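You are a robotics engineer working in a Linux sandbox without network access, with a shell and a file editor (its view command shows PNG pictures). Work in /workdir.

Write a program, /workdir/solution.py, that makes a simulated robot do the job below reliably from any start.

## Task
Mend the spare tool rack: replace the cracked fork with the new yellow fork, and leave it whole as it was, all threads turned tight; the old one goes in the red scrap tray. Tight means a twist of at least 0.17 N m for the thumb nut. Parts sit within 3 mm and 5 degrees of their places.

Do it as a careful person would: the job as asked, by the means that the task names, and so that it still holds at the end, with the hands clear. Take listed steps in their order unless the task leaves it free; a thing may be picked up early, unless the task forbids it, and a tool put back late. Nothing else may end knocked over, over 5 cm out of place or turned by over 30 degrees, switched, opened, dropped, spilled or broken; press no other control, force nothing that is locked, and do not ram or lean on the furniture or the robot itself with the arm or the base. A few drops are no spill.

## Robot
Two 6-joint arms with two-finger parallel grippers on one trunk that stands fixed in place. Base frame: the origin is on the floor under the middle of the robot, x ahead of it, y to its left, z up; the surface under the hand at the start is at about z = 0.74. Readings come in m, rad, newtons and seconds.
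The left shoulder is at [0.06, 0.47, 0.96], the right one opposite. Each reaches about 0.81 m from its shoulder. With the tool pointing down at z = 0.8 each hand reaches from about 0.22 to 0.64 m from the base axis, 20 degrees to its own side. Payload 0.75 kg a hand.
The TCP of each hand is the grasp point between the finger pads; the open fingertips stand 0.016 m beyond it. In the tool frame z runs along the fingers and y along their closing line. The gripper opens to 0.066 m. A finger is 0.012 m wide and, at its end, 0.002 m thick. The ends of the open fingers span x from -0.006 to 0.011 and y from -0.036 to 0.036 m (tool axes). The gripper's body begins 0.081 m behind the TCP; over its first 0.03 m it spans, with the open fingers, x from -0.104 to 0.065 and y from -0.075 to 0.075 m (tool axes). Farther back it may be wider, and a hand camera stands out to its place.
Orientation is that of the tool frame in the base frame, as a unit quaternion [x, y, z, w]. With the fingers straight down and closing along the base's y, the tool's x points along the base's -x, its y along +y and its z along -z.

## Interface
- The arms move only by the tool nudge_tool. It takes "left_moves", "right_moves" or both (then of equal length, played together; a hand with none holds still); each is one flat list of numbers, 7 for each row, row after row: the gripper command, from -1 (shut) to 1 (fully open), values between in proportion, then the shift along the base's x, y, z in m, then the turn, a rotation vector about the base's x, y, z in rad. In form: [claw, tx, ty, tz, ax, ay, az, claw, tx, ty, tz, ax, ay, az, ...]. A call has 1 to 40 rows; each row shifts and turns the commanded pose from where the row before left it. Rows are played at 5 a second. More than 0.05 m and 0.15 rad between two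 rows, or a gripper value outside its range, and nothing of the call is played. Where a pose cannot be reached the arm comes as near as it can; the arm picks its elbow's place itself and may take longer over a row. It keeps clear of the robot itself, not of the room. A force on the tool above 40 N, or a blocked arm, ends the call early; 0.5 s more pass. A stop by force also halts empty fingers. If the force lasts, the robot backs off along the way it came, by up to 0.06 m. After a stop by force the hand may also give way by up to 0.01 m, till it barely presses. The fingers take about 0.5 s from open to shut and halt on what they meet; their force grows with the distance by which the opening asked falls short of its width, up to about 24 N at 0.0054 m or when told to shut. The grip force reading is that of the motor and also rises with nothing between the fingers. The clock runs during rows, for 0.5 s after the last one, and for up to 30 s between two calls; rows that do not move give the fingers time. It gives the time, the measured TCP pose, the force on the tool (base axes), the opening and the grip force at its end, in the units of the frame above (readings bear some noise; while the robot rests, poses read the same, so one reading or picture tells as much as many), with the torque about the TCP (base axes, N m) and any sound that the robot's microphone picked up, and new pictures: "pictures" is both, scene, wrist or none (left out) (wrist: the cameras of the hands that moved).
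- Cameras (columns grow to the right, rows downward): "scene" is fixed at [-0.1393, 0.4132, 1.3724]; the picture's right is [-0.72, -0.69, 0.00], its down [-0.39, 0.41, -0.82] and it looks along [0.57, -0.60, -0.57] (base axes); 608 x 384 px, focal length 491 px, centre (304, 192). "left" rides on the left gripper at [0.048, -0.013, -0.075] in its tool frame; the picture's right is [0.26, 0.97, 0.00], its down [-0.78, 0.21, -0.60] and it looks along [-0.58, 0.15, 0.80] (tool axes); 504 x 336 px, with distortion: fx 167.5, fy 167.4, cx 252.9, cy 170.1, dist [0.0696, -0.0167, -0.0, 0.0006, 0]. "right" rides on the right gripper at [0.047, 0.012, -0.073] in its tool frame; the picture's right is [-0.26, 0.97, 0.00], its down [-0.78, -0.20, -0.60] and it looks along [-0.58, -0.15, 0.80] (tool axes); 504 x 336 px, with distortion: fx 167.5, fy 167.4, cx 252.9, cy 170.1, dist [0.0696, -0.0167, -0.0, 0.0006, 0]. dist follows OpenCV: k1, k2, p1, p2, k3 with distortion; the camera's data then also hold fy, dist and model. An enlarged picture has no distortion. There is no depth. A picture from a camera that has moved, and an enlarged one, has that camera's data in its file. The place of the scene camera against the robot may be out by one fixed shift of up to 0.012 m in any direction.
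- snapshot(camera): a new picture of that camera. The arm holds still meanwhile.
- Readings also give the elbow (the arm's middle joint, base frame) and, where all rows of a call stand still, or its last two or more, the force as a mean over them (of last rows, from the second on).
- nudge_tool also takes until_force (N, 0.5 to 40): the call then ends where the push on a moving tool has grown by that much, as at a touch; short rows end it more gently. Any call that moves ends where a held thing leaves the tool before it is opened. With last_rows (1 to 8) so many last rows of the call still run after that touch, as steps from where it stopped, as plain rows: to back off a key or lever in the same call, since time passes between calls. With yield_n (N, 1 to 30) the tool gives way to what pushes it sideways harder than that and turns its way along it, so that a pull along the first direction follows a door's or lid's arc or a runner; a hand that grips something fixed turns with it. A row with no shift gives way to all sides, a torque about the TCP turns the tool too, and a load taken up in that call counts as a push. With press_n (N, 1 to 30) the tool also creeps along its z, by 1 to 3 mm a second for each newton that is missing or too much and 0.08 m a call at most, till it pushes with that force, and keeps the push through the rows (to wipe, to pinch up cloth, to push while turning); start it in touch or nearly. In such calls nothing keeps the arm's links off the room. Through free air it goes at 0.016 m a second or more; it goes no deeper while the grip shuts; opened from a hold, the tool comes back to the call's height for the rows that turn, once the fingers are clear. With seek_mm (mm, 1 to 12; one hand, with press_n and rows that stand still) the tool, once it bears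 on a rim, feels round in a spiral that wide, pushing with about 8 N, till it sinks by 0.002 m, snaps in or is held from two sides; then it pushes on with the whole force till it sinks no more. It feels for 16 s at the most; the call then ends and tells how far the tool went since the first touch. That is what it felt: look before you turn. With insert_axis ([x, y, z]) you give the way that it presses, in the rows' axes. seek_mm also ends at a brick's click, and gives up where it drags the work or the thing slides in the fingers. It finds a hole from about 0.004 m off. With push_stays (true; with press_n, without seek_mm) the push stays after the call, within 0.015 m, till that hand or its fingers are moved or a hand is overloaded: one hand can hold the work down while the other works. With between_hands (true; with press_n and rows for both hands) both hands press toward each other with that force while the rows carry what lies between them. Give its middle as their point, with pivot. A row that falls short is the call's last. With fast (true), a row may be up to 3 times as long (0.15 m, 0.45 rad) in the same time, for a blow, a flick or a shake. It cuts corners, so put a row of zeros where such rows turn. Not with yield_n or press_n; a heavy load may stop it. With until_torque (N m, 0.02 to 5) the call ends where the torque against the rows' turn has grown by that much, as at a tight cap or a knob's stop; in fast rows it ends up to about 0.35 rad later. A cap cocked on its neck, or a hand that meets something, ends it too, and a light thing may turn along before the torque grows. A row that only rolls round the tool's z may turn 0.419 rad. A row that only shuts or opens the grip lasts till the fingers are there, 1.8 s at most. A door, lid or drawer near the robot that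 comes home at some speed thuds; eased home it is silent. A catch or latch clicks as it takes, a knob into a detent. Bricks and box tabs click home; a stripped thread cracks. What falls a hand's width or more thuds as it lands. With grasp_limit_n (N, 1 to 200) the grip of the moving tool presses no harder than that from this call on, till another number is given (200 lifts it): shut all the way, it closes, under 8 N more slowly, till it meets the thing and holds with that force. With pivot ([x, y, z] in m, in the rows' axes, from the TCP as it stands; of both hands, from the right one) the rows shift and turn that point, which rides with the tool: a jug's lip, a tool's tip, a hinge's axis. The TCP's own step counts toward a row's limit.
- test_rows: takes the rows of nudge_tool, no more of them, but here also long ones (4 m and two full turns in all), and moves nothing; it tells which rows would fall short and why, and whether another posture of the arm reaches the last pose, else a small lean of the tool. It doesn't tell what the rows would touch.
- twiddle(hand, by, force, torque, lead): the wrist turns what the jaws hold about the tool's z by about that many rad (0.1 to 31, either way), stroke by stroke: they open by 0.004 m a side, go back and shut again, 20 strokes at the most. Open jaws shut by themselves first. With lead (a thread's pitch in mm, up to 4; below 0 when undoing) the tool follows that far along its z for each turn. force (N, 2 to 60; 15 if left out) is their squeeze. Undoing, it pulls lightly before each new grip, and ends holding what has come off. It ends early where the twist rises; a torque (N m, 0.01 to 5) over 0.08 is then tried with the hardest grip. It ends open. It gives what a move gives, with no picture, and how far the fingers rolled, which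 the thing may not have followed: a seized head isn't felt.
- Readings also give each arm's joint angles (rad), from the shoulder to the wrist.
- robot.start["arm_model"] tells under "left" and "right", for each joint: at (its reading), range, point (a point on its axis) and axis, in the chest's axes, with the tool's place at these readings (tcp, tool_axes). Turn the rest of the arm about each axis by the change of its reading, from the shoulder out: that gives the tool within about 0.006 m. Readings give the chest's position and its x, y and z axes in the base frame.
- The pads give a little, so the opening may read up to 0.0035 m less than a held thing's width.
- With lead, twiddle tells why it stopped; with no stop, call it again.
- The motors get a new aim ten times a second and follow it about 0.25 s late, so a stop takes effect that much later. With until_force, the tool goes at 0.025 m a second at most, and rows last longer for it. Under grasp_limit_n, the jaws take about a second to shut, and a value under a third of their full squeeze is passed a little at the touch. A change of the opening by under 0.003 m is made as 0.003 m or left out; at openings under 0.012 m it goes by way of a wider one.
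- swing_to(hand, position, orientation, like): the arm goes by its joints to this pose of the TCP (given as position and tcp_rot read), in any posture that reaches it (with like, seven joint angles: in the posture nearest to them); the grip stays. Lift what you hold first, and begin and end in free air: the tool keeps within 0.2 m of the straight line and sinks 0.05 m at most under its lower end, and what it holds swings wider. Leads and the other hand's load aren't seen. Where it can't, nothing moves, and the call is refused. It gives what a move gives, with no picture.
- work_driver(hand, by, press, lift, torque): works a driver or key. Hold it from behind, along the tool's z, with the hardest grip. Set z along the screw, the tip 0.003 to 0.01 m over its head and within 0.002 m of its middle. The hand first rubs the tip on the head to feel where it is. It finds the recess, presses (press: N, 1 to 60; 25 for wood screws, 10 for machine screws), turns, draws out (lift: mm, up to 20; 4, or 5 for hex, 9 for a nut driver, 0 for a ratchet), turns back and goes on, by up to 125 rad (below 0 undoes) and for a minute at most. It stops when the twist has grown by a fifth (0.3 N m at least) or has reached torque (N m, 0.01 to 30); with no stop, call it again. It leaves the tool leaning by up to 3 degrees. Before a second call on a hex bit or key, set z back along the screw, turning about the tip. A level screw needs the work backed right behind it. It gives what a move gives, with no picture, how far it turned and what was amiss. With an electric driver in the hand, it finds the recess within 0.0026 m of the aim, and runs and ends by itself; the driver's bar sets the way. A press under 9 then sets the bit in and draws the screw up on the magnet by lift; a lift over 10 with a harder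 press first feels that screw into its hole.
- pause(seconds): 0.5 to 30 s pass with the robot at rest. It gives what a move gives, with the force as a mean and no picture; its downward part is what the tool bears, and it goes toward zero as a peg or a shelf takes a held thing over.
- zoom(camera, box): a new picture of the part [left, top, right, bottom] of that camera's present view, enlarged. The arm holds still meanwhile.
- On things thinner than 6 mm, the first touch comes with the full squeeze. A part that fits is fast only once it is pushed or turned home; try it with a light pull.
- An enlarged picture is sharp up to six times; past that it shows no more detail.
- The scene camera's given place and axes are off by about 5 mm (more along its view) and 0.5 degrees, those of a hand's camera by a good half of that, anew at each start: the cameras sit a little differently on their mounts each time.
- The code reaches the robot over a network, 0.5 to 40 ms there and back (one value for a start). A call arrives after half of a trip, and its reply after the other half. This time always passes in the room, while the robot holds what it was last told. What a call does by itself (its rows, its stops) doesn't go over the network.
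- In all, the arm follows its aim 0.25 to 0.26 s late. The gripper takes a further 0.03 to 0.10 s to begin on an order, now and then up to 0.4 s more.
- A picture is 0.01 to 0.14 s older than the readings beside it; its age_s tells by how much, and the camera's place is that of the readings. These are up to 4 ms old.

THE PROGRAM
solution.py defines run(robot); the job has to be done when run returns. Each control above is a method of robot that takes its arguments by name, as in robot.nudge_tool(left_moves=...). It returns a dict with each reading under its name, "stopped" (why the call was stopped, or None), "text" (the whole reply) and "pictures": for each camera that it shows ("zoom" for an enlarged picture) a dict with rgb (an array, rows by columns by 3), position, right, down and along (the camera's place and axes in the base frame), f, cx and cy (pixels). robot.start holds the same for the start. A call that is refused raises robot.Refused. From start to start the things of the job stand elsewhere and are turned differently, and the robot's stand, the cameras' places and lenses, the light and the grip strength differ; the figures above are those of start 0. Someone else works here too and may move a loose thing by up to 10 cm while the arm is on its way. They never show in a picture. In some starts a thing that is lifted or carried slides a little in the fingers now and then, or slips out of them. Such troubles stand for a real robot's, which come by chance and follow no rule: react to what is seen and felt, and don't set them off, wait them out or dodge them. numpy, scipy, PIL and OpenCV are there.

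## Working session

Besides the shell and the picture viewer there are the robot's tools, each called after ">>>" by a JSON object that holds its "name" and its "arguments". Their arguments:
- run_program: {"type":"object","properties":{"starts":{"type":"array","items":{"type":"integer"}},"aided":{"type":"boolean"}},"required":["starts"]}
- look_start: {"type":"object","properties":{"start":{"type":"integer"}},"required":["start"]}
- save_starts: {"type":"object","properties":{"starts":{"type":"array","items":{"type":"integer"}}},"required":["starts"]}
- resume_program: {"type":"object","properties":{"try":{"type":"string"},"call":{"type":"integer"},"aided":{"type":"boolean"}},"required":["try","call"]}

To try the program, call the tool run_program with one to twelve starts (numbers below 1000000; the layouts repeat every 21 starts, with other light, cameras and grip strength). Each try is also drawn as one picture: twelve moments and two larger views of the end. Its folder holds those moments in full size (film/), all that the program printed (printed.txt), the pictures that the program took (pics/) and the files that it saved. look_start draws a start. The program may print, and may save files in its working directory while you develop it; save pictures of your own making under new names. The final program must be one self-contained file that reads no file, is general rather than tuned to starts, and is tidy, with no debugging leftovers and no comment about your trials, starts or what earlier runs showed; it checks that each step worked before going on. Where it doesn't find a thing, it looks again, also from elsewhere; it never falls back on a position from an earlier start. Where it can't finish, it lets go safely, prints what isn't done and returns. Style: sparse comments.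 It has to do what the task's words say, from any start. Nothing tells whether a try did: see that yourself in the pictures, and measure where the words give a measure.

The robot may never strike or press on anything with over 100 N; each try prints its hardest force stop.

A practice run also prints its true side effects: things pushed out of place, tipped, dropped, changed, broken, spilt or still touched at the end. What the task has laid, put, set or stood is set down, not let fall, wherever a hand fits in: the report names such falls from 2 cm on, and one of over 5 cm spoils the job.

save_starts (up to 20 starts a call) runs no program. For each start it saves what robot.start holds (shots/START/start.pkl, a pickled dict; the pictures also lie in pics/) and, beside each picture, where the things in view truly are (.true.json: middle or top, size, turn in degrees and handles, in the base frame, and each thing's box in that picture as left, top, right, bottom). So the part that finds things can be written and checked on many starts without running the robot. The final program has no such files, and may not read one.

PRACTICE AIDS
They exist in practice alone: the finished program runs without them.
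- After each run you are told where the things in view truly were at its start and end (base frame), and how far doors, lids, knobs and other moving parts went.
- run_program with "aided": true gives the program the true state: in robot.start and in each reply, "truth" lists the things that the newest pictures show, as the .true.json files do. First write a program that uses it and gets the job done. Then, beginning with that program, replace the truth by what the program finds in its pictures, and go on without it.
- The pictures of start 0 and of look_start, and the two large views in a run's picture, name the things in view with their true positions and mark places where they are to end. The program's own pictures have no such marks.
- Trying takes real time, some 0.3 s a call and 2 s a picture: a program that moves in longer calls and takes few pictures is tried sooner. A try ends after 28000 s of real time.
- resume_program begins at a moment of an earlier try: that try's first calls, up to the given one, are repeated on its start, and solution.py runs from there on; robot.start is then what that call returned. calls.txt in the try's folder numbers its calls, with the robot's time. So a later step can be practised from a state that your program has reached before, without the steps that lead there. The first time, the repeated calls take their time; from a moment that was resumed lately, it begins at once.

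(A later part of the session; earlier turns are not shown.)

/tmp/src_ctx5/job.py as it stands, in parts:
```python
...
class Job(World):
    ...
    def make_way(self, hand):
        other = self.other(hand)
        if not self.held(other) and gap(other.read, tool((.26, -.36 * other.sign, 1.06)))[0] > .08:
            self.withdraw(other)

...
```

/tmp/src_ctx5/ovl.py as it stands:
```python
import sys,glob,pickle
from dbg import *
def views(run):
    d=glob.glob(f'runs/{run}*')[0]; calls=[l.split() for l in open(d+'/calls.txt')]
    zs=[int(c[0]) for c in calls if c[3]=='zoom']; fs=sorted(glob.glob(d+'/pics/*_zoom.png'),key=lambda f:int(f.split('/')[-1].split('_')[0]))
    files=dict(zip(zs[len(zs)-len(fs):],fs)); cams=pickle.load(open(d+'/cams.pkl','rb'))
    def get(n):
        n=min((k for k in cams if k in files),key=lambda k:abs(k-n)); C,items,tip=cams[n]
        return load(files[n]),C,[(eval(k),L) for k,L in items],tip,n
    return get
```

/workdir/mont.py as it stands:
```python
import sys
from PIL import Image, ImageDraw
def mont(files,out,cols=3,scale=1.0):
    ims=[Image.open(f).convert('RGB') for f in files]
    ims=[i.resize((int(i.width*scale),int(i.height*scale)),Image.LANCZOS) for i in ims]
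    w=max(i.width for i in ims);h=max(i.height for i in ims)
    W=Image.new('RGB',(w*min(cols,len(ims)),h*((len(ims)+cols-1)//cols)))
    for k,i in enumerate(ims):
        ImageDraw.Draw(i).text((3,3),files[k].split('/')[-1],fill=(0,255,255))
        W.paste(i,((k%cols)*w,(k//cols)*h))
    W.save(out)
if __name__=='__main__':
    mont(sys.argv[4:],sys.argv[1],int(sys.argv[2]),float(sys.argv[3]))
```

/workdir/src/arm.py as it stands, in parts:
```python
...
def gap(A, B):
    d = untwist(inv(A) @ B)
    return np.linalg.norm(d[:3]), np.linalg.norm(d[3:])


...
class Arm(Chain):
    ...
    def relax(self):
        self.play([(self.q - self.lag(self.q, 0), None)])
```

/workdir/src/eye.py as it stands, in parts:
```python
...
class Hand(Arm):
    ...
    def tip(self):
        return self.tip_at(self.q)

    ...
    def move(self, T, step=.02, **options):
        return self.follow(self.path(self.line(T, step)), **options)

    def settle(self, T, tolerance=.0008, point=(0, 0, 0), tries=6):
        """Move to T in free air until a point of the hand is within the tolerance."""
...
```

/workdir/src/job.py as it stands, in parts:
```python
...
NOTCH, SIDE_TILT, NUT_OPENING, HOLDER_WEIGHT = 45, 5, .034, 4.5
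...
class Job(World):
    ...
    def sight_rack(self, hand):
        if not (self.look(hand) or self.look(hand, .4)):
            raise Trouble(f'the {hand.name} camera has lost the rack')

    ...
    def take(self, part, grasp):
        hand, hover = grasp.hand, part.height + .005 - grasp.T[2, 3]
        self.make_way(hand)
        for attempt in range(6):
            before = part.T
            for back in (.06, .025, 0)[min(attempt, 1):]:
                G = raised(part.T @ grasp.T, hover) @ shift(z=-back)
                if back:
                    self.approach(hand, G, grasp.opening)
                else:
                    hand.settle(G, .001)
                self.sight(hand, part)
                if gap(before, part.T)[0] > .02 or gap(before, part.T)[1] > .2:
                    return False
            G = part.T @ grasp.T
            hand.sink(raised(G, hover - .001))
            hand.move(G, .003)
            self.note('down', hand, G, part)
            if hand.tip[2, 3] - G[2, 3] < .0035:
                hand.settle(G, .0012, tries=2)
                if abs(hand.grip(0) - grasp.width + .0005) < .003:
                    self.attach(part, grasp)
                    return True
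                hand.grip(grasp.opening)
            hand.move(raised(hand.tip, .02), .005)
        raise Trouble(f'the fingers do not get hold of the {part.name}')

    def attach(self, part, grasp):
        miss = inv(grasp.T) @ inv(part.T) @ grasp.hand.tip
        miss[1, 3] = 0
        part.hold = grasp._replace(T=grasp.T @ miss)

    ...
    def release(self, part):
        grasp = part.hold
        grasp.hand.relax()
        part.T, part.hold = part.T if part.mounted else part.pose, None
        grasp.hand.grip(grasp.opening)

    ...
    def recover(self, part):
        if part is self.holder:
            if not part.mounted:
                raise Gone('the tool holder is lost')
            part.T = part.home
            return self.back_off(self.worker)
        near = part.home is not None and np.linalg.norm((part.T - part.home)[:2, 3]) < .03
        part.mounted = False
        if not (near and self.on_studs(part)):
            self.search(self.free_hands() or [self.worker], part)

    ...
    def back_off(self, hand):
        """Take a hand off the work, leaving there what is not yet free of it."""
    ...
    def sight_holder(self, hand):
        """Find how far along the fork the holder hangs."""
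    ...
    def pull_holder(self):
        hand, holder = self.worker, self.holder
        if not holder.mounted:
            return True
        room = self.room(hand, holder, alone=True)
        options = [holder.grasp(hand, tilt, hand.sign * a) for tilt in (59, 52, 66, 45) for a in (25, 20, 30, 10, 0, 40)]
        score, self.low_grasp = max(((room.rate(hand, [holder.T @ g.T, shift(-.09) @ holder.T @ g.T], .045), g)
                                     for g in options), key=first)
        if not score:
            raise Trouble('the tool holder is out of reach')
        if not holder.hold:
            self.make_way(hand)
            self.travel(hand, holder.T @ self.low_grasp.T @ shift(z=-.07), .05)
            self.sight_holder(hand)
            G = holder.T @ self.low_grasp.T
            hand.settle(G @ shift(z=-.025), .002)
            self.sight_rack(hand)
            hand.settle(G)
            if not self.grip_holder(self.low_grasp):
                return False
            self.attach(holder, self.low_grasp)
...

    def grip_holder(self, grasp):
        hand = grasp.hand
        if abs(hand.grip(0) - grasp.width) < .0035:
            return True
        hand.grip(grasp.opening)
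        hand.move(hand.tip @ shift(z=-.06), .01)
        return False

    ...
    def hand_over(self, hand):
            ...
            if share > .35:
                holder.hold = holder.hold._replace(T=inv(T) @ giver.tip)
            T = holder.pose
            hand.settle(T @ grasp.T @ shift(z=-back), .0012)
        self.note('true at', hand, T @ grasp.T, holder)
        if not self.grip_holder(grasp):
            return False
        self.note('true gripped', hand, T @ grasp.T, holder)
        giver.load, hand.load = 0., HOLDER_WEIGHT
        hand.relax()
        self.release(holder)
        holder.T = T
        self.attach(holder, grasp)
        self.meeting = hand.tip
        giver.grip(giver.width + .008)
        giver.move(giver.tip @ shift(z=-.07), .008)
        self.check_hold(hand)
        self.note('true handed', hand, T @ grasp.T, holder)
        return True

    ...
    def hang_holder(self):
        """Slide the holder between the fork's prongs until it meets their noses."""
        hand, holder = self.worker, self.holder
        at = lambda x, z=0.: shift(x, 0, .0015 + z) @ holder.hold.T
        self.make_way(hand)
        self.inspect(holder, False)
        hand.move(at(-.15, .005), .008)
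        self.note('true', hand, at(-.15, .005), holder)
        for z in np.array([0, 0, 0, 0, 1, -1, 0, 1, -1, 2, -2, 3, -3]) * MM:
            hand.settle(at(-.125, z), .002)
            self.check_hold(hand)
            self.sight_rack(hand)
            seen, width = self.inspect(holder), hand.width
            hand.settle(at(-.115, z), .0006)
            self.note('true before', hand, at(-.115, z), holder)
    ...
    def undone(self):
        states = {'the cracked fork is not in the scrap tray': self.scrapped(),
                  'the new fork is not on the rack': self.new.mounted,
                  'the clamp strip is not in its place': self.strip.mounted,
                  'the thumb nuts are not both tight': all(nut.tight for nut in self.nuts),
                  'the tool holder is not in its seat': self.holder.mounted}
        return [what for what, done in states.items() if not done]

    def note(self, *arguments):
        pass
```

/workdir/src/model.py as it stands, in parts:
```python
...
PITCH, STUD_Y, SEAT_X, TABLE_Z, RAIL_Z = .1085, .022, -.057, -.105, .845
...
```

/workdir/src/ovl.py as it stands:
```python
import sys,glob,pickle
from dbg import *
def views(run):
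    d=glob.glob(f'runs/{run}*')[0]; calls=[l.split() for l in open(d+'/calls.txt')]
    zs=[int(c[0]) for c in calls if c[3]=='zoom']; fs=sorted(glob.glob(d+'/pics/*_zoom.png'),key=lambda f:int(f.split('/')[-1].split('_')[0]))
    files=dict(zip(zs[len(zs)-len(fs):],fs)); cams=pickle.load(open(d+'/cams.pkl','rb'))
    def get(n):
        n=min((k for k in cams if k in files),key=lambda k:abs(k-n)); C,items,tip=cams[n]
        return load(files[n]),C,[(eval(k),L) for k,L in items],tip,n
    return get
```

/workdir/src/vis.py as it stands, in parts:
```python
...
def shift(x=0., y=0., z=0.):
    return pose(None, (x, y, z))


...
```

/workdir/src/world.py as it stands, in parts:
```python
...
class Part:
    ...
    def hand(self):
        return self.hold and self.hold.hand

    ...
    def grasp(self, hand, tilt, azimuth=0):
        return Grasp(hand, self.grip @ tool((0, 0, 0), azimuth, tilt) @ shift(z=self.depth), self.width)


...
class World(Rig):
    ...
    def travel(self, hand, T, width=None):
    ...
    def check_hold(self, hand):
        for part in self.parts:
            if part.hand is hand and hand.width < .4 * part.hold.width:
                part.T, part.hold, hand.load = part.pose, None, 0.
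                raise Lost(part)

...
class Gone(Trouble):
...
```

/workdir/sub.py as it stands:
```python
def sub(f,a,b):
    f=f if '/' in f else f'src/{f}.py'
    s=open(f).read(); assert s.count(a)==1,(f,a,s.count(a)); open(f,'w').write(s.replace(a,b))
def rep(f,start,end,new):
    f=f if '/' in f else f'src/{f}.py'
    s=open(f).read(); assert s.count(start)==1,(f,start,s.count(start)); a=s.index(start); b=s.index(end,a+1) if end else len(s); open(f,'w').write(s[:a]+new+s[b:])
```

```bash
cd /workdir && sed -n 185,215p runs/041*/log.txt | cut -c1-200; sed -n 1500,1518p runs/041*/calls.txt | cut -c1-260; cat pic.py ov.py
```

```text
1449  2606 push -1 6.0 [ 0.2  0.1 -0.4] [-0.5  0.4  0.2] w2.7
1450  2608 push -1 7.5 [ 0.1  0.  -0.5] [-0.1  0.4  0. ] w2.7
    look 1456 0.68 [-0.2  0.3  0.4] [-0.  -0.   0.1]
    measure 1457 tool holder 0.80 [6.2 0.  0.1] [-0.  -0.7 -0. ]
    look 1460 0.66 [-0.2  0.2  0.5] [0.  0.1 0.1]
1463  2627 push 0 0  [ 1.7  0.7 -1. ] [-0.6  0.1  0.5] w12.5
1464  2628 push 0 0.0 [2.3 0.8 0. ] [ 0.2 -0.2  0. ] w12.5
1465  2629 push 0 0.0 [ 0.3  1.5 -0.8] [-0.2 -0.1  0.5] w12.5
1466  2631 push 0 1.5 [1.7 1.  0.2] [ 0.  -0.1  0.3] w12.5
1467  2632 push 0 1.5 [1.5 0.8 0.3] [ 0.2 -0.1  0.1] w12.5
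1468  2633 push 0 1.5 [ 6.4 -2.9  0.2] [-0.2 -0.2 -0.2] w12.5
1469  2635 push 0 1.5 [ 2.4 -0.3  0.8] [-0.6  0.2  0.1] w12.1
1470  2636 push 0 1.5 [0.6 1.2 0.8] [-0.1  0.1 -0. ] w12.1
1471  2638 push 0 3.0 [0.3 1.3 0.9] [-0.1  0.1  0.2] w12.5
    look 1477 0.72 [-0.1  0.4  0.4] [-0.  -0.   0.1]
    measure 1478 tool holder 0.75 [0.9 0.  0. ] [-0.  0.  0.]
1479  2646 true yaw 29.5 [0. 0. 0.] [0. 0. 0.] w40.2 | [-56.2   0.    4. ] [0. 0. 0.] | ['[-56.   1.   4.] yaw -150 tilt 180']
    look 1499 0.72 [0.1 0.4 0.3] [-0. -0.  0.]
    measure 1500 tool holder 0.74 [-1.6  0.6  0.1] [-0.1  0.1 -0. ]
1501  2687 true yaw 0.5 [0. 0. 0.] [0. 0. 0.] w40.6 | [-57.8   0.6   4. ] [0. 0. 0.] | ['[-57.   1.   4.] yaw -179 tilt 180']
=== pull_holder_ call 1502 t 2687
    look 1505 0.76 [-0.   0.1  0.5] [ 0.  -0.  -0.1]
    measure 1506 tool holder 0.71 [-0.7  0.   0. ] [-0.  0.  0.]
    look 1509 0.65 [0.2 0.  0.7] [-0. -0.  0.]
1513  2706 pull 0    [-20.8  -3.7   6.2] [ 0.  -1.1 -0.8] w25.0
1514  2708 pull 3    [-22.8  -3.    6.4] [ 0.1 -1.2 -0.8] w25.0
right hand: stopped in row 5 (right hand): the held thing left the tool; the commanded pose is now the measured one
1516  2710 out       [-36.   -0.9  17.9] [ 1.2 -2.5 -1.2] w0.0 | [-92.3  -0.5  21.7] [ 1.2 -2.5 -1.2] | []
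=== hang_holder_ call 1517 t 2710
    measure 1518 tool holder 0.39 [ 4.9  0.5 -6.2] [-8.9 20.1  0.1]
1519  2728 true      [1.6 2.3 9.8] [ 1.  -0.8 -0.4] w0.0 | [-148.2    2.6   20.3] [ 1.  -0.8 -0.4] | []
1500 2687.2 s zoom
1501 2687.6 s zoom
1502 2687.6 s snapshot
1503 2694.4 s nudge_tool
1504 2695.1 s nudge_tool
1505 2695.1 s zoom
1506 2695.4 s zoom
1507 2697.4 s nudge_tool
1508 2698.1 s swing_to
1509 2698.1 s zoom
1510 2700.6 s nudge_tool
1511 2701.9 s nudge_tool
1512 2703.3 s nudge_tool
1513 2706.1 s nudge_tool
1514 2707.8 s nudge_tool
1515 2709.6 s nudge_tool
1516 2710.3 s swing_to
1517 2710.3 s snapshot
1518 2710.4 s zoom
import sys,glob
from mont import mont
run,cols,scale=sys.argv[1],int(sys.argv[2]),float(sys.argv[3]); d=glob.glob(f'runs/{run}*')[0]
calls=[l.split() for l in open(d+'/calls.txt')]
zs=[int(c[0]) for c in calls if c[3] in('zoom',)]; fs=sorted(glob.glob(d+'/pics/*_zoom.png'),key=lambda f:int(f.split('/')[-1].split('_')[0]))
zs=zs[len(zs)-len(fs):]
pick=[min(zip(zs,fs),key=lambda p:abs(p[0]-int(n))) for n in sys.argv[4:]]
print([(z,f.split('/')[-1]) for z,f in pick]); mont([f for _,f in pick],'pics/a.png',cols,scale)
import sys; sys.path.insert(0,'src')
from ovl import *
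get=views(sys.argv[1]); ims=[]
for n in sys.argv[4:]:
    v,C,items,tip,n=get(int(n)); im=overlay(v,C,items,float(sys.argv[3])); cv2.putText(im,str(n),(4,14),0,.5,(255,255,0)); ims.append(im)
grid(ims,int(sys.argv[2]))
```

```bash
cd /workdir && grep -H " pull [0-9]\| out  " runs/0[23][0-9]*/log.txt runs/04*/log.txt | cut -c6-150 | sed 's/log.txt://' | awk '{$2=$2};1' | cut -c1-130
```

```text
026_start1/ 49 119 pull 0 [-28.8 0.4 0.2] [ 0.1 -0.2 0.4] w29.7
026_start1/ 50 122 out [-86.5 -4.3 -23.4] [-2. 0.7 -0.2] w29.4 | [-144.1 -3.9 -19.3] [-2. 0.7 -0.2] | ['[-144. -5. -20
026_start3/ 51 112 pull 0 [-27.1 -1.1 1.8] [-0.2 -0.4 -0.1] w29.2
026_start3/ 52 115 out [-85.1 -0.6 -5.5] [-0.4 0.1 -0.4] w29.2 | [-142.1 -0.7 -1.5] [-0.4 0.1 -0.4] | ['[-139. 1. -3
026_start9/ 83 168 pull 0 [-27.6 -0. 0.7] [ 0. -0.2 -0. ] w29.7
026_start9/ 84 171 out [-84.6 0.6 -5.4] [ 0.4 0. -0.1] w29.7 | [-141.8 0.1 -1.4] [ 0.4 0. -0.1] | ['[-141. 0. -3
027_start22/243 374 pull 0 [-29.7 -0.4 0. ] [-0.1 -0.4 -0.1] w30.4
027_start22/244 377 out [-84.8 -2.4 -7.3] [-0.5 0.1 -0.4] w30.4 | [-141.9 -2.5 -3.3] [-0.5 0.1 -0.4] | ['[-142. -3. -
027_start25/240 360 pull 0 [-29.4 1.1 1.2] [-0.3 -0.5 0.4] w29.8
027_start25/241 363 out [-85.4 2.1 -0.9] [-0. -0.2 0.5] w29.8 | [-142.5 1.8 3.1] [-0. -0.2 0.5] | ['[-142. 2.
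027_start35/ 45 118 pull 0 [-27.2 0. 0. ] [ 0. -0.5 -0.2] w30.0
027_start35/ 46 122 out [-84.7 -3.4 -17.3] [-1.3 0.3 -0.6] w30.0 | [-141.9 -3.5 -13.3] [-1.3 0.3 -0.6] | ['[-142. -3. -1
027_start5/235 374 pull 0 [-27.5 -0.8 -0.1] [ 0.2 -0.3 -0.2] w30.4
027_start5/236 378 out [-84. -5.8 -25.3] [-1.7 0.3 -0.3] w30.4 | [-141.3 -5.7 -21.3] [-1.7 0.3 -0.3] | ['[-143. -6. -22
027_start6/235 347 pull 0 [-26.7 0.3 0.9] [ 0. -0.3 0.4] w29.7
027_start6/236 350 out [-84.6 0.6 -2.3] [ 0.2 -0.1 0.6] w29.7 | [-141. 1.8 1.7] [ 0.2 -0.1 0.6] | ['[-140. 1. 1
030_start0/ 49 120 pull 0 [-28.8 -0.2 0.4] [ 0.1 -0.4 -0.6] w30.1
030_start0/ 50 124 out [-83.4 -1.1 -4.5] [-0.5 -0.2 -0.5] w30.1 | [-140.3 -1.2 -0.5] [-0.5 -0.2 -0.5] | ['[-141. -2. -1
030_start16/ 53 160 pull 0 [-28.9 0.4 1.4] [ 0.1 -0.5 0.3] w29.9
030_start16/ 54 163 out [-84.9 -0.3 1.9] [-0.3 -0.6 0.4] w29.8 | [-141.8 -0.4 5.8] [-0.3 -0.6 0.4] | ['[-141.7 -0.7
030_start5/ 55 141 pull 0 [-28.9 1.3 0.7] [-0.3 -0.3 0.5] w29.8
030_start5/ 56 144 out [-82.7 1.3 -1.1] [0.2 0. 0.5] w29.8 | [-139.7 1.3 2.9] [0.2 0. 0.5] | ['[-139. 1. 3.] yaw
030_start6/ 56 136 pull 0 [-26.9 0.3 0.7] [-0. -0.9 -0.4] w30.4
030_start6/ 57 140 out [-81.4 -0.9 -2.5] [-0.6 -0.7 -0.4] w30.4 | [-138.3 -1.1 1.5] [-0.6 -0.7 -0.4] | ['[-138. -2. 1
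031_start16/195 351 pull 0 [-30.4 -0.8 1.2] [-0.1 -0.6 0.3] w29.8
031_start16/196 354 out [-86. -0.6 2.8] [-0.1 -0.4 0.3] w29.8 | [-142.9 -0.6 6.8] [-0.1 -0.4 0.3] | ['[-143.2 -0.7
031_start16/277 442 pull 0 [-28.1 0.5 3.7] [-0.3 -1.1 0.5] w28.8
031_start16/278 445 out [-82.8 1.8 -0. ] [-0.1 -1. 0.1] w28.8 | [-139.5 1.8 3.9] [-0.1 -1. 0.1] | ['[-137.5 0.7
032_start100/ 88 211 pull 0 [-29. -0.4 1.6] [ 0. -0.5 0.4] w30.4
032_start100/ 89 214 out [-84.7 -0. 1.7] [ 0.2 -0.4 0.5] w30.4 | [-141.6 -0. 5.7] [ 0.2 -0.4 0.5] | ['[-140.3 0.7
032_start101/ 92 196 pull 0 [-28.4 -0.2 0.5] [-0. -0.6 -0.5] w30.0
032_start101/ 93 199 out [-84.5 -2.4 -4.6] [-0.1 0.1 -0.8] w30.0 | [-141.6 -2.4 -0.6] [-0.1 0.1 -0.8] | ['[-141. -2.
032_start102/138 282 pull 0 [-29. -0.4 0.6] [-0.4 -0.3 -0.1] w30.0
032_start102/139 286 out [-85.1 -0.6 -4.1] [-0.5 0.1 -0.2] w30.0 | [-142.1 -0.7 -0.1] [-0.5 0.1 -0.2] | ['[-142. 1.
032_start103/ 59 141 pull 0 [-28.4 0.4 0.7] [ 0.1 -0.6 0.3] w30.0
032_start103/ 60 144 out [-84.5 0.4 -2. ] [ 0.4 -0.1 0.6] w30.0 | [-141.5 0.4 2. ] [ 0.4 -0.1 0.6] | ['[-141. 1.
032_start105/106 231 pull 0 [-27.7 -0.1 0.5] [-0.1 -0.5 -0.2] w30.2
032_start105/107 234 out [-84.6 -2.9 -3.4] [-0.4 -0.3 -0.8] w30.2 | [-141.5 -3. 0.6] [-0.4 -0.3 -0.8] | ['[-142. -3.
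032_start106/ 54 139 pull 0 [-27.5 -0.2 1.2] [-0.2 -0.8 0.4] w29.9
032_start106/ 55 143 out [-82.4 1.8 -1.7] [ 0.4 -0.8 0.5] w29.9 | [-139.2 1.8 2.3] [ 0.4 -0.8 0.5] | ['[-140. 3.
032_start110/ 51 138 pull 0 [-28.4 -0.4 1.1] [-0.1 -0.7 0.1] w30.0
032_start110/ 52 141 out [-83.4 2.1 -2.7] [ 0.2 -0.5 0.5] w30.0 | [-140.3 2.1 1.3] [ 0.2 -0.5 0.5] | ['[-140. 4.
033_start100/ 93 224 pull 0 [-29.3 -0.9 1.6] [ 0. -0.2 0.7] w30.0
033_start100/ 94 227 out [-85.3 -1.7 2.3] [-0.4 -0.3 0.8] w30.0 | [-142.2 -1.8 6.3] [-0.4 -0.3 0.8] | ['[-141. -1.4
033_start101/101 225 pull 0 [-28.3 -0.3 0.5] [-0.3 -0.5 -0.2] w30.0
033_start101/102 228 out [-83.7 -2.3 -3. ] [-0.6 -0.5 -0.6] w30.0 | [-140.6 -2.4 1. ] [-0.6 -0.5 -0.6] | ['[-140. -3.
033_start102/214 385 pull 0 [-27.7 -0.3 0.6] [ 0.1 -0.6 -0.3] w30.4
033_start102/215 388 out [-84.3 -2.5 -5.6] [ 0.2 0.2 -1.2] w30.4 | [-141.3 -2.4 -1.6] [ 0.2 0.2 -1.2] | ['[-142. -1.
033_start103/ 56 142 pull 0 [-28.8 0.4 1. ] [ 0.1 -0.6 0.1] w30.0
033_start103/ 57 145 out [-84.2 0.7 -2.7] [ 0.4 -0.4 0.5] w30.0 | [-141.1 0.8 1.3] [ 0.4 -0.4 0.5] | ['[-141. 1.
033_start104/103 226 pull 0 [-28.5 0.7 0.6] [ 0.3 -0.4 0.6] w29.5
033_start104/104 229 out [-83.6 1.4 -1.3] [ 0.5 -0.2 0.7] w29.5 | [-140.5 1.5 2.7] [ 0.5 -0.2 0.7] | ['[-140. 0.
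033_start105/ 96 212 pull 0 [-29. -0.3 0.4] [ 0.1 -0.1 -0.5] w30.0
033_start105/ 97 215 out [-85.3 -1.3 -4.5] [ 0.1 0.2 -0.4] w30.0 | [-142.3 -1.3 -0.5] [ 0.1 0.2 -0.4] | ['[-142. -1.
033_start106/ 56 143 pull 0 [-27. -0.4 0.5] [-0.2 -0.3 0.7] w30.3
033_start106/ 57 146 out [-82.3 0.9 0.4] [ 0.4 -0.5 0.2] w30.3 | [-139.2 1. 4.4] [ 0.4 -0.5 0.2] | ['[-139. 2.
033_start107/ 69 166 pull 0 [-27.4 -0.1 0.9] [-0. -0.4 0.5] w30.0
033_start107/ 70 169 out [-82.6 1.7 -0.7] [-0.2 -0.4 0.6] w30.0 | [-139.5 1.6 3.3] [-0.2 -0.4 0.6] | ['[-139. 2.
033_start109/120 285 pull 0 [-28.8 -0.3 0.8] [ 0.1 -0.1 -0.5] w30.2
033_start109/121 288 out [-84.3 -0.4 -2.8] [-0.1 -0.2 -0.5] w30.2 | [-141.3 -0.4 1.2] [-0.1 -0.2 -0.5] | ['[-140. 0.
033_start110/ 56 149 pull 0 [-28. -0.8 0.9] [ 0. -0.7 0.1] w30.0
033_start110/ 57 152 out [-82. 1.7 -2.5] [ 0.2 -0.6 0.5] w30.0 | [-138.9 1.8 1.4] [ 0.2 -0.6 0.5] | ['[-139. 4.
034_start105/108 239 pull 0 [-28.6 -0.5 0.4] [ 0. -0.2 -0.6] w30.0
034_start105/109 242 out [-84.3 -0.8 -3. ] [-0.2 -0.2 -0.3] w30.0 | [-141.3 -0.9 1. ] [-0.2 -0.2 -0.3] | ['[-141. -1.
034_start106/ 54 143 pull 0 [-28.5 -0.1 0.9] [-0.1 -0.5 0.2] w30.2
034_start106/ 55 146 out [-83.9 0.6 -1.5] [ 0.2 -0.4 0.6] w30.2 | [-140.8 0.7 2.5] [ 0.2 -0.4 0.6] | ['[-140. 2.
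034_start108/ 61 147 pull 0 [-27.1 -0.1 -0.1] [-0. -0.3 -0.5] w30.2
034_start108/ 62 150 out [-83.6 -1.6 -5. ] [-0.2 0. -0.8] w30.2 | [-140.6 -1.6 -1. ] [-0.2 0. -0.8] | ['[-141. -1.
034_start109/143 305 pull 0 [-28.5 -0.7 1.1] [ 0.2 -0.1 -0.7] w29.8
034_start109/144 308 out [-83.4 -1.8 -2.3] [-0. 0.6 -0.9] w29.9 | [-140.6 -1.7 1.7] [-0. 0.6 -0.9] | ['[-140. -1.
034_start111/113 246 pull 0 [-27.6 -0. 0.6] [ 0.1 -0.8 -0.4] w30.4
034_start111/114 249 out [-84.5 -1.6 -3.6] [-0.2 -0.2 -0.6] w30.4 | [-141.5 -1.6 0.4] [-0.2 -0.2 -0.6] | ['[-142. -3.
036_start102/107 238 pull 0 [-27.6 -0. 0.4] [-0.1 -0.7 0.1] w30.0
036_start102/108 242 out [-83.8 -2.4 -4.3] [-0.4 -0.1 -0.6] w30.0 | [-140.8 -2.5 -0.3] [-0.4 -0.1 -0.6] | ['[-141. -1.
036_start108/ 64 154 pull 0 [-28.1 -0.5 0.3] [-0.1 -0.2 -0.6] w30.4
036_start108/ 65 158 out [-83.7 -2.8 -5. ] [-0.3 -0. -0.9] w30.3 | [-140.7 -2.9 -1. ] [-0.3 -0. -0.9] | ['[-141. -3.
036_start112/102 212 pull 0 [-28.1 0.3 0.7] [-0.1 -0.4 -0.4] w29.9
036_start112/103 216 out [-84. -2.6 -4.2] [-0.4 0.1 -0.8] w29.9 | [-141.1 -2.7 -0.2] [-0.4 0.1 -0.8] | ['[-141. -3.
036_start113/ 65 159 pull 0 [-27.3 -0.4 0.5] [-0.1 -0.8 -0.6] w30.0
036_start113/ 66 163 out [-82.6 -0.5 -1.8] [-0.4 -0.2 -0.4] w30.0 | [-139.5 -0.5 2.2] [-0.4 -0.2 -0.4] | ['[-139. 0.
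036_start114/110 227 pull 0 [-25.6 0.6 0.5] [-0.1 -0.7 -0.4] w30.1
036_start114/111 230 out [-84.1 -2.5 -5.3] [-0.3 0. -0.6] w30.1 | [-141.2 -2.5 -1.3] [-0.3 0. -0.6] | ['[-141. -3.
036_start115/ 63 164 pull 0 [-27.6 0.7 0.8] [ 0.4 -0.8 0.3] w29.8
036_start115/ 64 167 out [-83.2 1. -2.3] [ 0.4 -0.6 0.5] w29.8 | [-140. 1.1 1.6] [ 0.4 -0.6 0.5] | ['[-140. -1.
039_start102/1172 2215 pull 0 [-27.5 -0.3 0.7] [-0.3 -0.4 0.1] w30.4
039_start102/1173 2218 out [-83.8 -1.9 -5.5] [-0.7 0.1 -0.2] w30.4 | [-140.9 -2.1 -1.5] [-0.7 0.1 -0.2] | ['[-140. -1.
039_start102/1418 2588 pull 0 [-27.4 0.3 0.4] [ 0. -0.7 -0.1] w30.0
039_start102/1419 2592 out [-83.5 -1. -4.1] [-0.3 0.2 -0.5] w30.0 | [-140.5 -1.1 -0.1] [-0.3 0.2 -0.5] | ['[-140. 0.
039_start102/1511 2717 pull 0 [-26.9 0.3 0.4] [-0.5 -0.6 -0.1] w30.4
039_start102/1512 2720 out [-83.6 -0.5 -3.5] [-0.7 -0.2 -0.2] w30.0 | [-140.6 -0.7 0.5] [-0.7 -0.2 -0.2] | ['[-140. 1.
039_start102/1786 3134 pull 0 [-28.1 -0.1 0.9] [-0.1 -0.5 -0.3] w30.0
039_start102/1787 3137 out [-84.3 -0.6 -4.5] [-0.4 -0.2 -0.4] w30.0 | [-141.2 -0.6 -0.5] [-0.4 -0.2 -0.4] | ['[-140. 1.
039_start102/1968 3405 pull 0 [-28. 0.6 0.6] [-0.1 -0.5 -0.3] w30.0
039_start102/1969 3408 out [-84.7 -1.8 -3.9] [-0.1 0.1 -0.7] w30.0 | [-141.7 -1.8 0.1] [-0.1 0.1 -0.7] | ['[-141. -1.
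039_start102/2104 3596 pull 0 [-28.1 -0. -0.1] [-0.2 -0.7 0.1] w30.0
039_start102/2105 3599 out [-83. -0.8 -4. ] [-0.4 -0.2 -0.5] w30.0 | [-140. -0.9 -0. ] [-0.4 -0.2 -0.5] | ['[-139. 0.
039_start102/2247 3800 pull 0 [-28.9 -0.2 0.9] [ 0. -0.6 0.1] w30.0
039_start102/2248 3804 out [-84.2 -1.7 -3.6] [-0.2 0. -0.6] w30.0 | [-141.3 -1.7 0.4] [-0.2 0. -0.6] | ['[-140. -1.
039_start102/2443 4083 pull 0 [-26.9 0.7 11.5] [ 0.8 -1.2 -0.6] w0.0
040_start102/1235 2292 pull 0 [-28.1 -0.8 0.6] [-0.1 -0.4 0. ] w30.0
040_start102/1236 2295 out [-83.5 -0.7 -3.6] [-0.4 -0.2 -0.1] w30.0 | [-140.4 -0.8 0.4] [-0.4 -0.2 -0.1] | ['[-140. 0.
040_start102/1345 2453 pull 0 [-28.4 -0.6 0.7] [ 0.1 -0.5 -0.4] w30.0
040_start102/1346 2456 out [-84. -0.4 -3.2] [-0.5 -0.2 -0.1] w30.0 | [-141. -0.5 0.8] [-0.5 -0.2 -0.1] | ['[-141. 0.
040_start102/1535 2708 pull 0 [-28.5 -0.8 1. ] [-0.1 -0.4 0. ] w30.0
040_start102/1536 2711 out [-84.5 -1.7 -4.4] [-0.8 0. -0.3] w30.0 | [-141.6 -2. -0.4] [-0.8 0. -0.3] | ['[-141. -1.
040_start102/1661 2888 pull 0 [-27.9 0.1 0.6] [-0. -0.6 0.2] w30.4
040_start102/1662 2891 out [-84.4 -0.9 -3.4] [-0.4 0.1 -0.6] w30.4 | [-141.4 -1. 0.6] [-0.4 0.1 -0.6] | ['[-140. 0.
041_start102/1193 2242 pull 0 [-27.4 -0.2 0.1] [ 0. -0.5 0.1] w30.0
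041_start102/1194 2245 out [-84.1 -1.6 -5.1] [-0.4 -0.2 -0.6] w30.0 | [-141.1 -1.7 -1.1] [-0.4 -0.2 -0.6] | ['[-141. -1.
041_start102/1335 2448 pull 0 [-27.8 -0.2 0.7] [-0.2 -0.7 0.1] w29.6
041_start102/1336 2451 out [-83.8 -1.1 -3.5] [-0.3 0.2 -0.4] w29.6 | [-140.9 -1.2 0.5] [-0.3 0.2 -0.4] | ['[-140. 0.
041_start102/1513 2706 pull 0 [-20.8 -3.7 6.2] [ 0. -1.1 -0.8] w25.0
041_start102/1514 2708 pull 3 [-22.8 -3. 6.4] [ 0.1 -1.2 -0.8] w25.0
041_start102/1516 2710 out [-36. -0.9 17.9] [ 1.2 -2.5 -1.2] w0.0 | [-92.3 -0.5 21.7] [ 1.2 -2.5 -1.2] | []
```

```bash
cd /workdir && cat sub.py && cat > /tmp/e1.py <<'EOF'
from sub import *
f='src/job.py'
sub(f,'''        grasp = part.hold
        grasp.hand.relax()
''','''        grasp = part.hold
        grasp.hand.load = 0.
        grasp.hand.relax()
''')
sub(f,'''            if not part.mounted:
                raise Gone('the tool holder is lost')
            part.T = part.home
''','''            if gap(part.T, part.home)[0] > .05:
                raise Gone('the tool holder is lost')
            part.T = part.home
''')
sub(f,'''        hand, holder = self.worker, self.holder
        if not holder.mounted:
            return True
        room = self.room(hand, holder, alone=True)
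        options = [holder.grasp''','''        hand, holder = self.worker, self.holder
        room = self.room(hand, holder, alone=True)
        options = [holder.grasp''')
rep(f,'''        if not holder.hold:
            self.make_way(hand)
            self.travel(hand, holder.T @ self.low_grasp.T @ shift(z=-.07), .05)''','''    def grip_holder(self, grasp):''','''        self.make_way(hand)
        self.travel(hand, holder.T @ self.low_grasp.T @ shift(z=-.07), .05)
        self.sight_holder(hand)
        G = holder.T @ self.low_grasp.T
        hand.settle(G @ shift(z=-.025), .002)
        self.sight_rack(hand)
        hand.settle(G)
        if not self.grip_holder(self.low_grasp):
            return False
        self.attach(holder, self.low_grasp)
        G, width, hand.load, holder.mounted = holder.home @ holder.hold.T, hand.width, HOLDER_WEIGHT, True
        for force in (0, 3, 6, 10):
            hand.move(shift(-.03) @ G, .004, force=force * hand.base[:3, :3].T @ (-1, 0, 0))
            self.note(f'pull {force}', hand, G, holder)
            self.check_hold(hand)
            if hand.width < width - .0015:
                break
            if hand.tip[0, 3] < G[0, 3] - .022:
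                holder.mounted = False
                hand.move(shift(-.085) @ G, .006)
                self.note('out', hand, G, holder)
                self.check_hold(hand)
                return True
        self.back_off(hand)
        return False

''')
sub(f,'''        giver.load, hand.load = 0., HOLDER_WEIGHT
''','''        hand.load = HOLDER_WEIGHT
''')
sub(f,'''                hand.load = 0.
                self.release(holder)
                holder.T = shift(holder.T[0, 3])''','''                self.release(holder)
                holder.T = shift(holder.T[0, 3])''')
sub(f,'''                hand.load = 0.
                self.release(holder)
                holder.T = None''','''                self.release(holder)
                holder.T = None''')
sub(f,'''        at = lambda x, z=0.: shift(x, 0, .0015 + z) @ holder.hold.T
''','''        at = lambda x, z=0.: shift(x, 0, .0015 + z) @ holder.hold.T
        if not holder.hold:
            return True
''')
EOF
PYTHONPATH=. python3 /tmp/e1.py && sed -n '/def pull_holder/,/def glide/p' src/job.py; cat src/main_tip.py; cat src/ovl.py src/dbg.py
```

```text
def sub(f,a,b):
    f=f if '/' in f else f'src/{f}.py'
    s=open(f).read(); assert s.count(a)==1,(f,a,s.count(a)); open(f,'w').write(s.replace(a,b))
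def rep(f,start,end,new):
    f=f if '/' in f else f'src/{f}.py'
    s=open(f).read(); assert s.count(start)==1,(f,start,s.count(start)); a=s.index(start); b=s.index(end,a+1) if end else len(s); open(f,'w').write(s[:a]+new+s[b:])
    def pull_holder(self):
        hand, holder = self.worker, self.holder
        room = self.room(hand, holder, alone=True)
        options = [holder.grasp(hand, tilt, hand.sign * a) for tilt in (59, 52, 66, 45) for a in (25, 20, 30, 10, 0, 40)]
        score, self.low_grasp = max(((room.rate(hand, [holder.T @ g.T, shift(-.09) @ holder.T @ g.T], .045), g)
                                     for g in options), key=first)
        if not score:
            raise Trouble('the tool holder is out of reach')
        self.make_way(hand)
        self.travel(hand, holder.T @ self.low_grasp.T @ shift(z=-.07), .05)
        self.sight_holder(hand)
        G = holder.T @ self.low_grasp.T
        hand.settle(G @ shift(z=-.025), .002)
        self.sight_rack(hand)
        hand.settle(G)
        if not self.grip_holder(self.low_grasp):
            return False
        self.attach(holder, self.low_grasp)
        G, width, hand.load, holder.mounted = holder.home @ holder.hold.T, hand.width, HOLDER_WEIGHT, True
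        for force in (0, 3, 6, 10):
            hand.move(shift(-.03) @ G, .004, force=force * hand.base[:3, :3].T @ (-1, 0, 0))
            self.note(f'pull {force}', hand, G, holder)
            self.check_hold(hand)
            if hand.width < width - .0015:
                break
            if hand.tip[0, 3] < G[0, 3] - .022:
                holder.mounted = False
                hand.move(shift(-.085) @ G, .006)
                self.note('out', hand, G, holder)
                self.check_hold(hand)
                return True
        self.back_off(hand)
        return False

    def grip_holder(self, grasp):
        hand = grasp.hand
        if abs(hand.grip(0) - grasp.width) < .0035:
            return True
        hand.grip(grasp.opening)
        hand.move(hand.tip @ shift(z=-.06), .01)
        return False

    def glide(self, hand, T):
def main(robot):
    w=restore(Dev,robot,BLOB); h=w.worker; nut=w.nuts[0]; h.trim[:]=0
    def pictures():
        room=w.room(h,nut)
        for tilt,az in ((4,30),(20,0),(35,0),(35,50),(35,-40),(44,20),(44,70)):
            T=tool(apply(nut.T,(0,0,.02)),az*h.sign,tilt)@shift(z=-.03)
            if room.rate(h,[T],OPEN)>.3:
                w.travel(h,T,OPEN); print('VIEW',nut.lie,tilt,az); w.measure(h,nut,LOOSE)
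        w.note('true',h,h.tip,nut)
    def tip_down(part):
        ways=lambda:[nut.grasp(h,tilt,a+180*(tilt<0)) for tilt in TILTS[::-1] for a in ([0] if nut.lie==1 else nut.turns)]
        if not (w.stage(nut,ways()) and w.take(nut,w.best_grasp(nut.T,ways(),w.rooms(nut))[1])): return False
        w.lift(nut); T=nut.hold.T
        nut.hold=nut.hold._replace(T=NUT_LIES[nut.lie+1]@inv(NUT_LIES[nut.lie])@turn(z=-np.arctan2(T[1,2],T[0,2]))@T); nut.rest(nut.lie+1)
        return w.park(nut)
    pictures()
    for k in range(2):
        w.persist(tip_down,nut); pictures()
    w.persist(w.fetch,nut,w.rack_options(nut)); w.park(nut); pictures()
    print('DONE')
import sys,glob,pickle
from dbg import *
def views(run):
    d=glob.glob(f'runs/{run}*')[0]; calls=[l.split() for l in open(d+'/calls.txt')]
    zs=[int(c[0]) for c in calls if c[3]=='zoom']; fs=sorted(glob.glob(d+'/pics/*_zoom.png'),key=lambda f:int(f.split('/')[-1].split('_')[0]))
    files=dict(zip(zs[len(zs)-len(fs):],fs)); cams=pickle.load(open(d+'/cams.pkl','rb'))
    def get(n):
        n=min((k for k in cams if k in files),key=lambda k:abs(k-n)); C,items,tip=cams[n]
        return load(files[n]),C,[(eval(k),L) for k,L in items],tip,n
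    return get
import json
from model import *
def load(f):
    f=f.replace('.png','')
    c=json.load(open(f+'.json')); c['rgb']=cv2.imread(f+'.png')[...,::-1].copy(); return View(c)
def overlay(view,C,items,scale=2,alltrust=True):
    its=[(m,inv(C)@L) for m,L in items]
    tr=[m.trust for m,_ in its]
    if alltrust:
        for m,_ in its: m.trust=1
    lk=LOOKS.copy()
    o=outline(view,its,len(its),2.5)
    index,_=render(view,its)
    for (m,_),t in zip(its,tr): m.trust=t
    im=cv2.resize(view.rgb[...,::-1],None,fx=scale,fy=scale,interpolation=cv2.INTER_CUBIC).copy()
    for (m,T) in its:
        pass
    e=np.argwhere((index[:-1,:-1]!=index[1:,:-1])|(index[:-1,:-1]!=index[:-1,1:]))[::3]
    for v,u in e: im[min(int((v+1)*scale),im.shape[0]-1),min(int((u+1)*scale),im.shape[1]-1)]=(255,0,255)
    for u,v in (view.project(o[:,:3])+.5)*scale: cv2.circle(im,(int(u),int(v)),1 if scale>1.5 else 0,(255,255,0),-1)
    return im
def grid(ims,cols,out='pics/a.png'):
    h=max(i.shape[0] for i in ims);w=max(i.shape[1] for i in ims)
    W=np.zeros((h*((len(ims)+cols-1)//cols),w*min(cols,len(ims)),3),np.uint8)
    for k,i in enumerate(ims): W[k//cols*h:k//cols*h+i.shape[0],k%cols*w:k%cols*w+i.shape[1]]=i
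    cv2.imwrite(out,W)
```

```bash
cd /workdir && PYTHONPATH=. python3 - <<'EOF'
from sub import *
sub('job',"'the tool holder is not in its seat': self.holder.mounted}","'the tool holder is not in its seat': self.holder.mounted and self.holder.T[0, 3] > SEAT_X - .003}")
EOF
cut -c1-190 runs/035*/log.txt | tail -70; python3 ov.py 035 2 1.5 289 292 342 345
```

```text
665  1304 lies      [-0.5 -1.5 29.2] [-0.2  0.1 -0.2] w34.7 | [-125.2  -77.5  -99.1] [ -0.    0.  139.8] | ['[-123.  -78.  -95.] yaw -40 tilt 90']
    measure 670 thumb nut 1.00 [-0.4 -0.1  0.1] [0. 0. 0.]
    measure 673 thumb nut 1.00 [-0.  -0.1 -0.1] [-0. -0.  0.]
    measure 678 thumb nut 1.00 [-0.   0.2  0.1] [-0.  0.  0.]
686  1328 down      [ 0.1  0.4 -0.4] [-0.  -0.   0.3] w34.7 | [-124.9  -77.8  -99. ] [ -0.    0.  139.8] | ['[-123.  -78.  -95.] yaw -40 tilt 90']
689  1331 lift      [ 0.3 -0.5 11.3] [-0.  -0.1  0. ] w19.5
    measure 690 thumb nut 0.69 [-0.2 -0.   0.5] [ 0. -0.  0.]
690  1331 held      [ 0.6 -0.3 11. ] [-0.2 -0.1  0. ] w19.5 | [-123.5  -77.4  -87.5] [ -0.2   0.2 139.8] | ['[-122.  -78.  -83.] yaw -40 tilt 90']
    measure 694 thumb nut 0.79 [-0.   0.   0.1] [-0. -0.  0.]
700  1355 set True  [ 2.   1.1 -0.8] [-0.1 -0.4  0.1] w19.5
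    measure 704 thumb nut 0.96 [ 1.1  0.2 -0.8] [ 0. -0.  0.]
704  1359 lies      [ 0.7  0.4 29.3] [-0.1 -0.   0.2] w34.7 | [-125.5  -77.1  -98.3] [  0.   -0.  140.5] | ['[-123.  -78.  -95.] yaw -39 tilt 90']
    measure 709 thumb nut 0.99 [ 0.  -0.2 -0.2] [0. 0. 0.]
    measure 712 thumb nut 1.00 [-0.  -0.  -0.1] [ 0. -0.  0.]
    measure 716 thumb nut 0.98 [-0.4  0.3  0.1] [-0.  0.  0.]
726  1384 down      [-0.3 -0.4  0.3] [-0.4  0.2  0.1] w34.7 | [-125.2  -77.4  -98.5] [  0.    0.  140.5] | ['[-123.  -78.  -95.] yaw -39 tilt 90']
729  1387 lift      [ 0.5  0.4 12.5] [ 0.  -0.1 -0.1] w19.5
    measure 730 thumb nut 0.80 [-0.1  0.   0.4] [-0.  -0.1  0. ]
730  1387 held      [ 1.2  0.7 12.4] [-0.2 -0.1 -0.1] w19.5 | [-123.9  -76.8  -85.8] [ -0.1   0.1 140.4] | ['[-122.  -78.  -82.] yaw -39 tilt 90']
    measure 734 thumb nut 0.80 [-0.  0.  0.] [-0. -0.  0.]
740  1408 set True  [ 1.4  1.6 -0.8] [-0.1 -0.3  0.3] w19.5
    measure 744 thumb nut 0.95 [ 0.7 -0.4 -0.7] [ 0. -0.  0.]
744  1412 lies      [ 1.7 -0.1 28.6] [-0.5 -0.1  0.1] w34.3 | [-125.2  -76.2  -98.2] [  0.   -0.  140.3] | ['[-122.  -78.  -95.] yaw -39 tilt 90']
    measure 749 thumb nut 0.97 [ 0.  -0.2 -0.2] [ 0.  0. -0.]
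    measure 752 thumb nut 0.99 [-0.2  0.1 -0.1] [ 0. -0.  0.]
    measure 756 thumb nut 0.97 [-0.2  0.4 -0. ] [ 0. -0.  0.]
766  1438 down      [1.  1.9 1.3] [ 0.4 -0.2 -0.1] w34.3 | [-125.2  -76.7  -98.5] [  0.    0.  140.3] | ['[-122.  -78.  -95.] yaw -39 tilt 90']
771  1442 lift      [ 0.5 -0.4 11.7] [-0.2 -0.1 -0.1] w19.5
    measure 772 thumb nut 0.79 [-0.2  0.   0.3] [-0.  -0.1  0. ]
772  1442 held      [ 1.  -0.3 11.4] [-0.3 -0.1 -0. ] w19.5 | [-123.6  -76.6  -86.7] [ -0.1   0.2 140.3] | ['[-122.  -78.  -83.] yaw -39 tilt 90']
    measure 775 thumb nut 0.80 [0. 0. 0.] [-0. -0.  0.]
781  1464 set True  [ 1.3  1.9 -0.6] [ 0.3 -0.3  0.1] w19.5
    measure 785 thumb nut 0.92 [ 0.8 -0.4 -0.7] [ 0. -0.  0.]
785  1468 lies      [ 0.1 -0.6 30. ] [-0.5  0.3  0.1] w34.3 | [-125.3  -75.9  -98.2] [  0.  -0. 140.] | ['[-122.  -77.  -95.] yaw -40 tilt 90']
    measure 790 thumb nut 0.96 [-0.1 -0.1 -0. ] [ 0.  0. -0.]
    measure 793 thumb nut 1.00 [-0.   0.  -0.2] [ 0. -0.  0.]
    measure 797 thumb nut 0.98 [-0.3  0.1  0. ] [ 0. -0.  0.]
807  1494 down      [-0.1 -0.1 -0.4] [-0.2 -0.1  0.1] w34.3 | [-125.   -76.2  -98.4] [  0.   0. 140.] | ['[-122.  -77.  -95.] yaw -40 tilt 90']
810  1497 lift      [-0.1 -0.4 11.9] [-0.  -0.1 -0.3] w19.5
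    measure 811 thumb nut 0.78 [-0.4  0.2  0.3] [-0.1 -0.2  0. ]
811  1497 held      [ 0.3 -0.3 11.8] [-0.2 -0.1 -0.3] w19.5 | [-124.3  -76.7  -86.3] [  0.    0.1 139.8] | ['[-122.  -77.  -83.] yaw -40 tilt 90']
    measure 815 thumb nut 0.76 [-0.  0. -0.] [-0. -0.  0.]
821  1520 set True  [ 1.4  1.7 -0.7] [ 0.1 -0.3  0.3] w19.5
    measure 825 thumb nut 1.00 [-0.3 -0.3 -1.6] [0.  0.  0.1]
825  1524 lies      [ 0.9 -0.3 29.9] [-0.4  0.1  0.3] w34.3 | [-124.7  -76.9  -99.1] [ -0.    0.  140.5] | ['[-122.  -78.  -95.] yaw -39 tilt 90']
    measure 830 thumb nut 1.00 [-0.2 -0.1  0. ] [-0.  0. -0.]
    measure 833 thumb nut 1.00 [ 0.1 -0.1 -0.2] [-0. -0.  0.]
    measure 837 thumb nut 1.00 [-0.2  0.1  0.2] [-0.  0.  0.]
842  1543 down      [-0.9 -0.8 -0.6] [-0.1  0.1  0.3] w34.3 | [-124.4  -77.1  -99.1] [ -0.    0.  140.5] | ['[-122.  -78.  -95.] yaw -39 tilt 90']
846  1546 lift      [ 0.2 -1.4 11.3] [-0.4 -0.  -0. ] w19.5
    measure 847 thumb nut 0.69 [-0.2 -0.   0.4] [ 0. -0.  0.]
847  1546 held      [ 0.7 -1.6 11. ] [-0.7  0.  -0. ] w19.5 | [-123.8  -79.1  -87.6] [ -0.2   0.8 140.4] | ['[-123.  -79.  -83.] yaw -39 tilt 90']
    measure 850 thumb nut 0.63 [-0.1  0.   0.1] [-0. -0.  0.]
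856  1568 set True  [ 1.3  1.8 -1.1] [ 0.2 -0.4  0.1] w19.5
    measure 860 thumb nut 0.98 [ 1.6 -0.1 -1. ] [ 0. -0. -0.]
860  1572 lies      [ 0.7 -0.1 29.6] [-0.  -0.1  0.2] w34.3 | [-126.2  -75.8  -98.5] [  0.   -0.  140.2] | ['[-124.  -77.  -95.] yaw -40 tilt 90']
Traceback (most recent call last):
  File "solution.py", line 2046, in run
    try: main(robot)
         ~~~~^^^^^^^
  File "solution.py", line 2082, in main
    w.persist(tip_down,nut); pictures()
    ~~~~~~~~~^^^^^^^^^^^^^^
  File "solution.py", line 2029, in persist
    print('=== %s call %d t %.0f'%(name,self.robot.n,self.robot.t)); dump(self,'%d_%s'%(self.robot.n,name)); super().persist(step,*a)
                                                                                                             ~~~~~~~~~~~~~~~^^^^^^^^^
  File "solution.py", line 1305, in persist
    raise Trouble(f'{step.__name__} fails time and again')
<run_path>.Trouble: tip_down fails time and again
```

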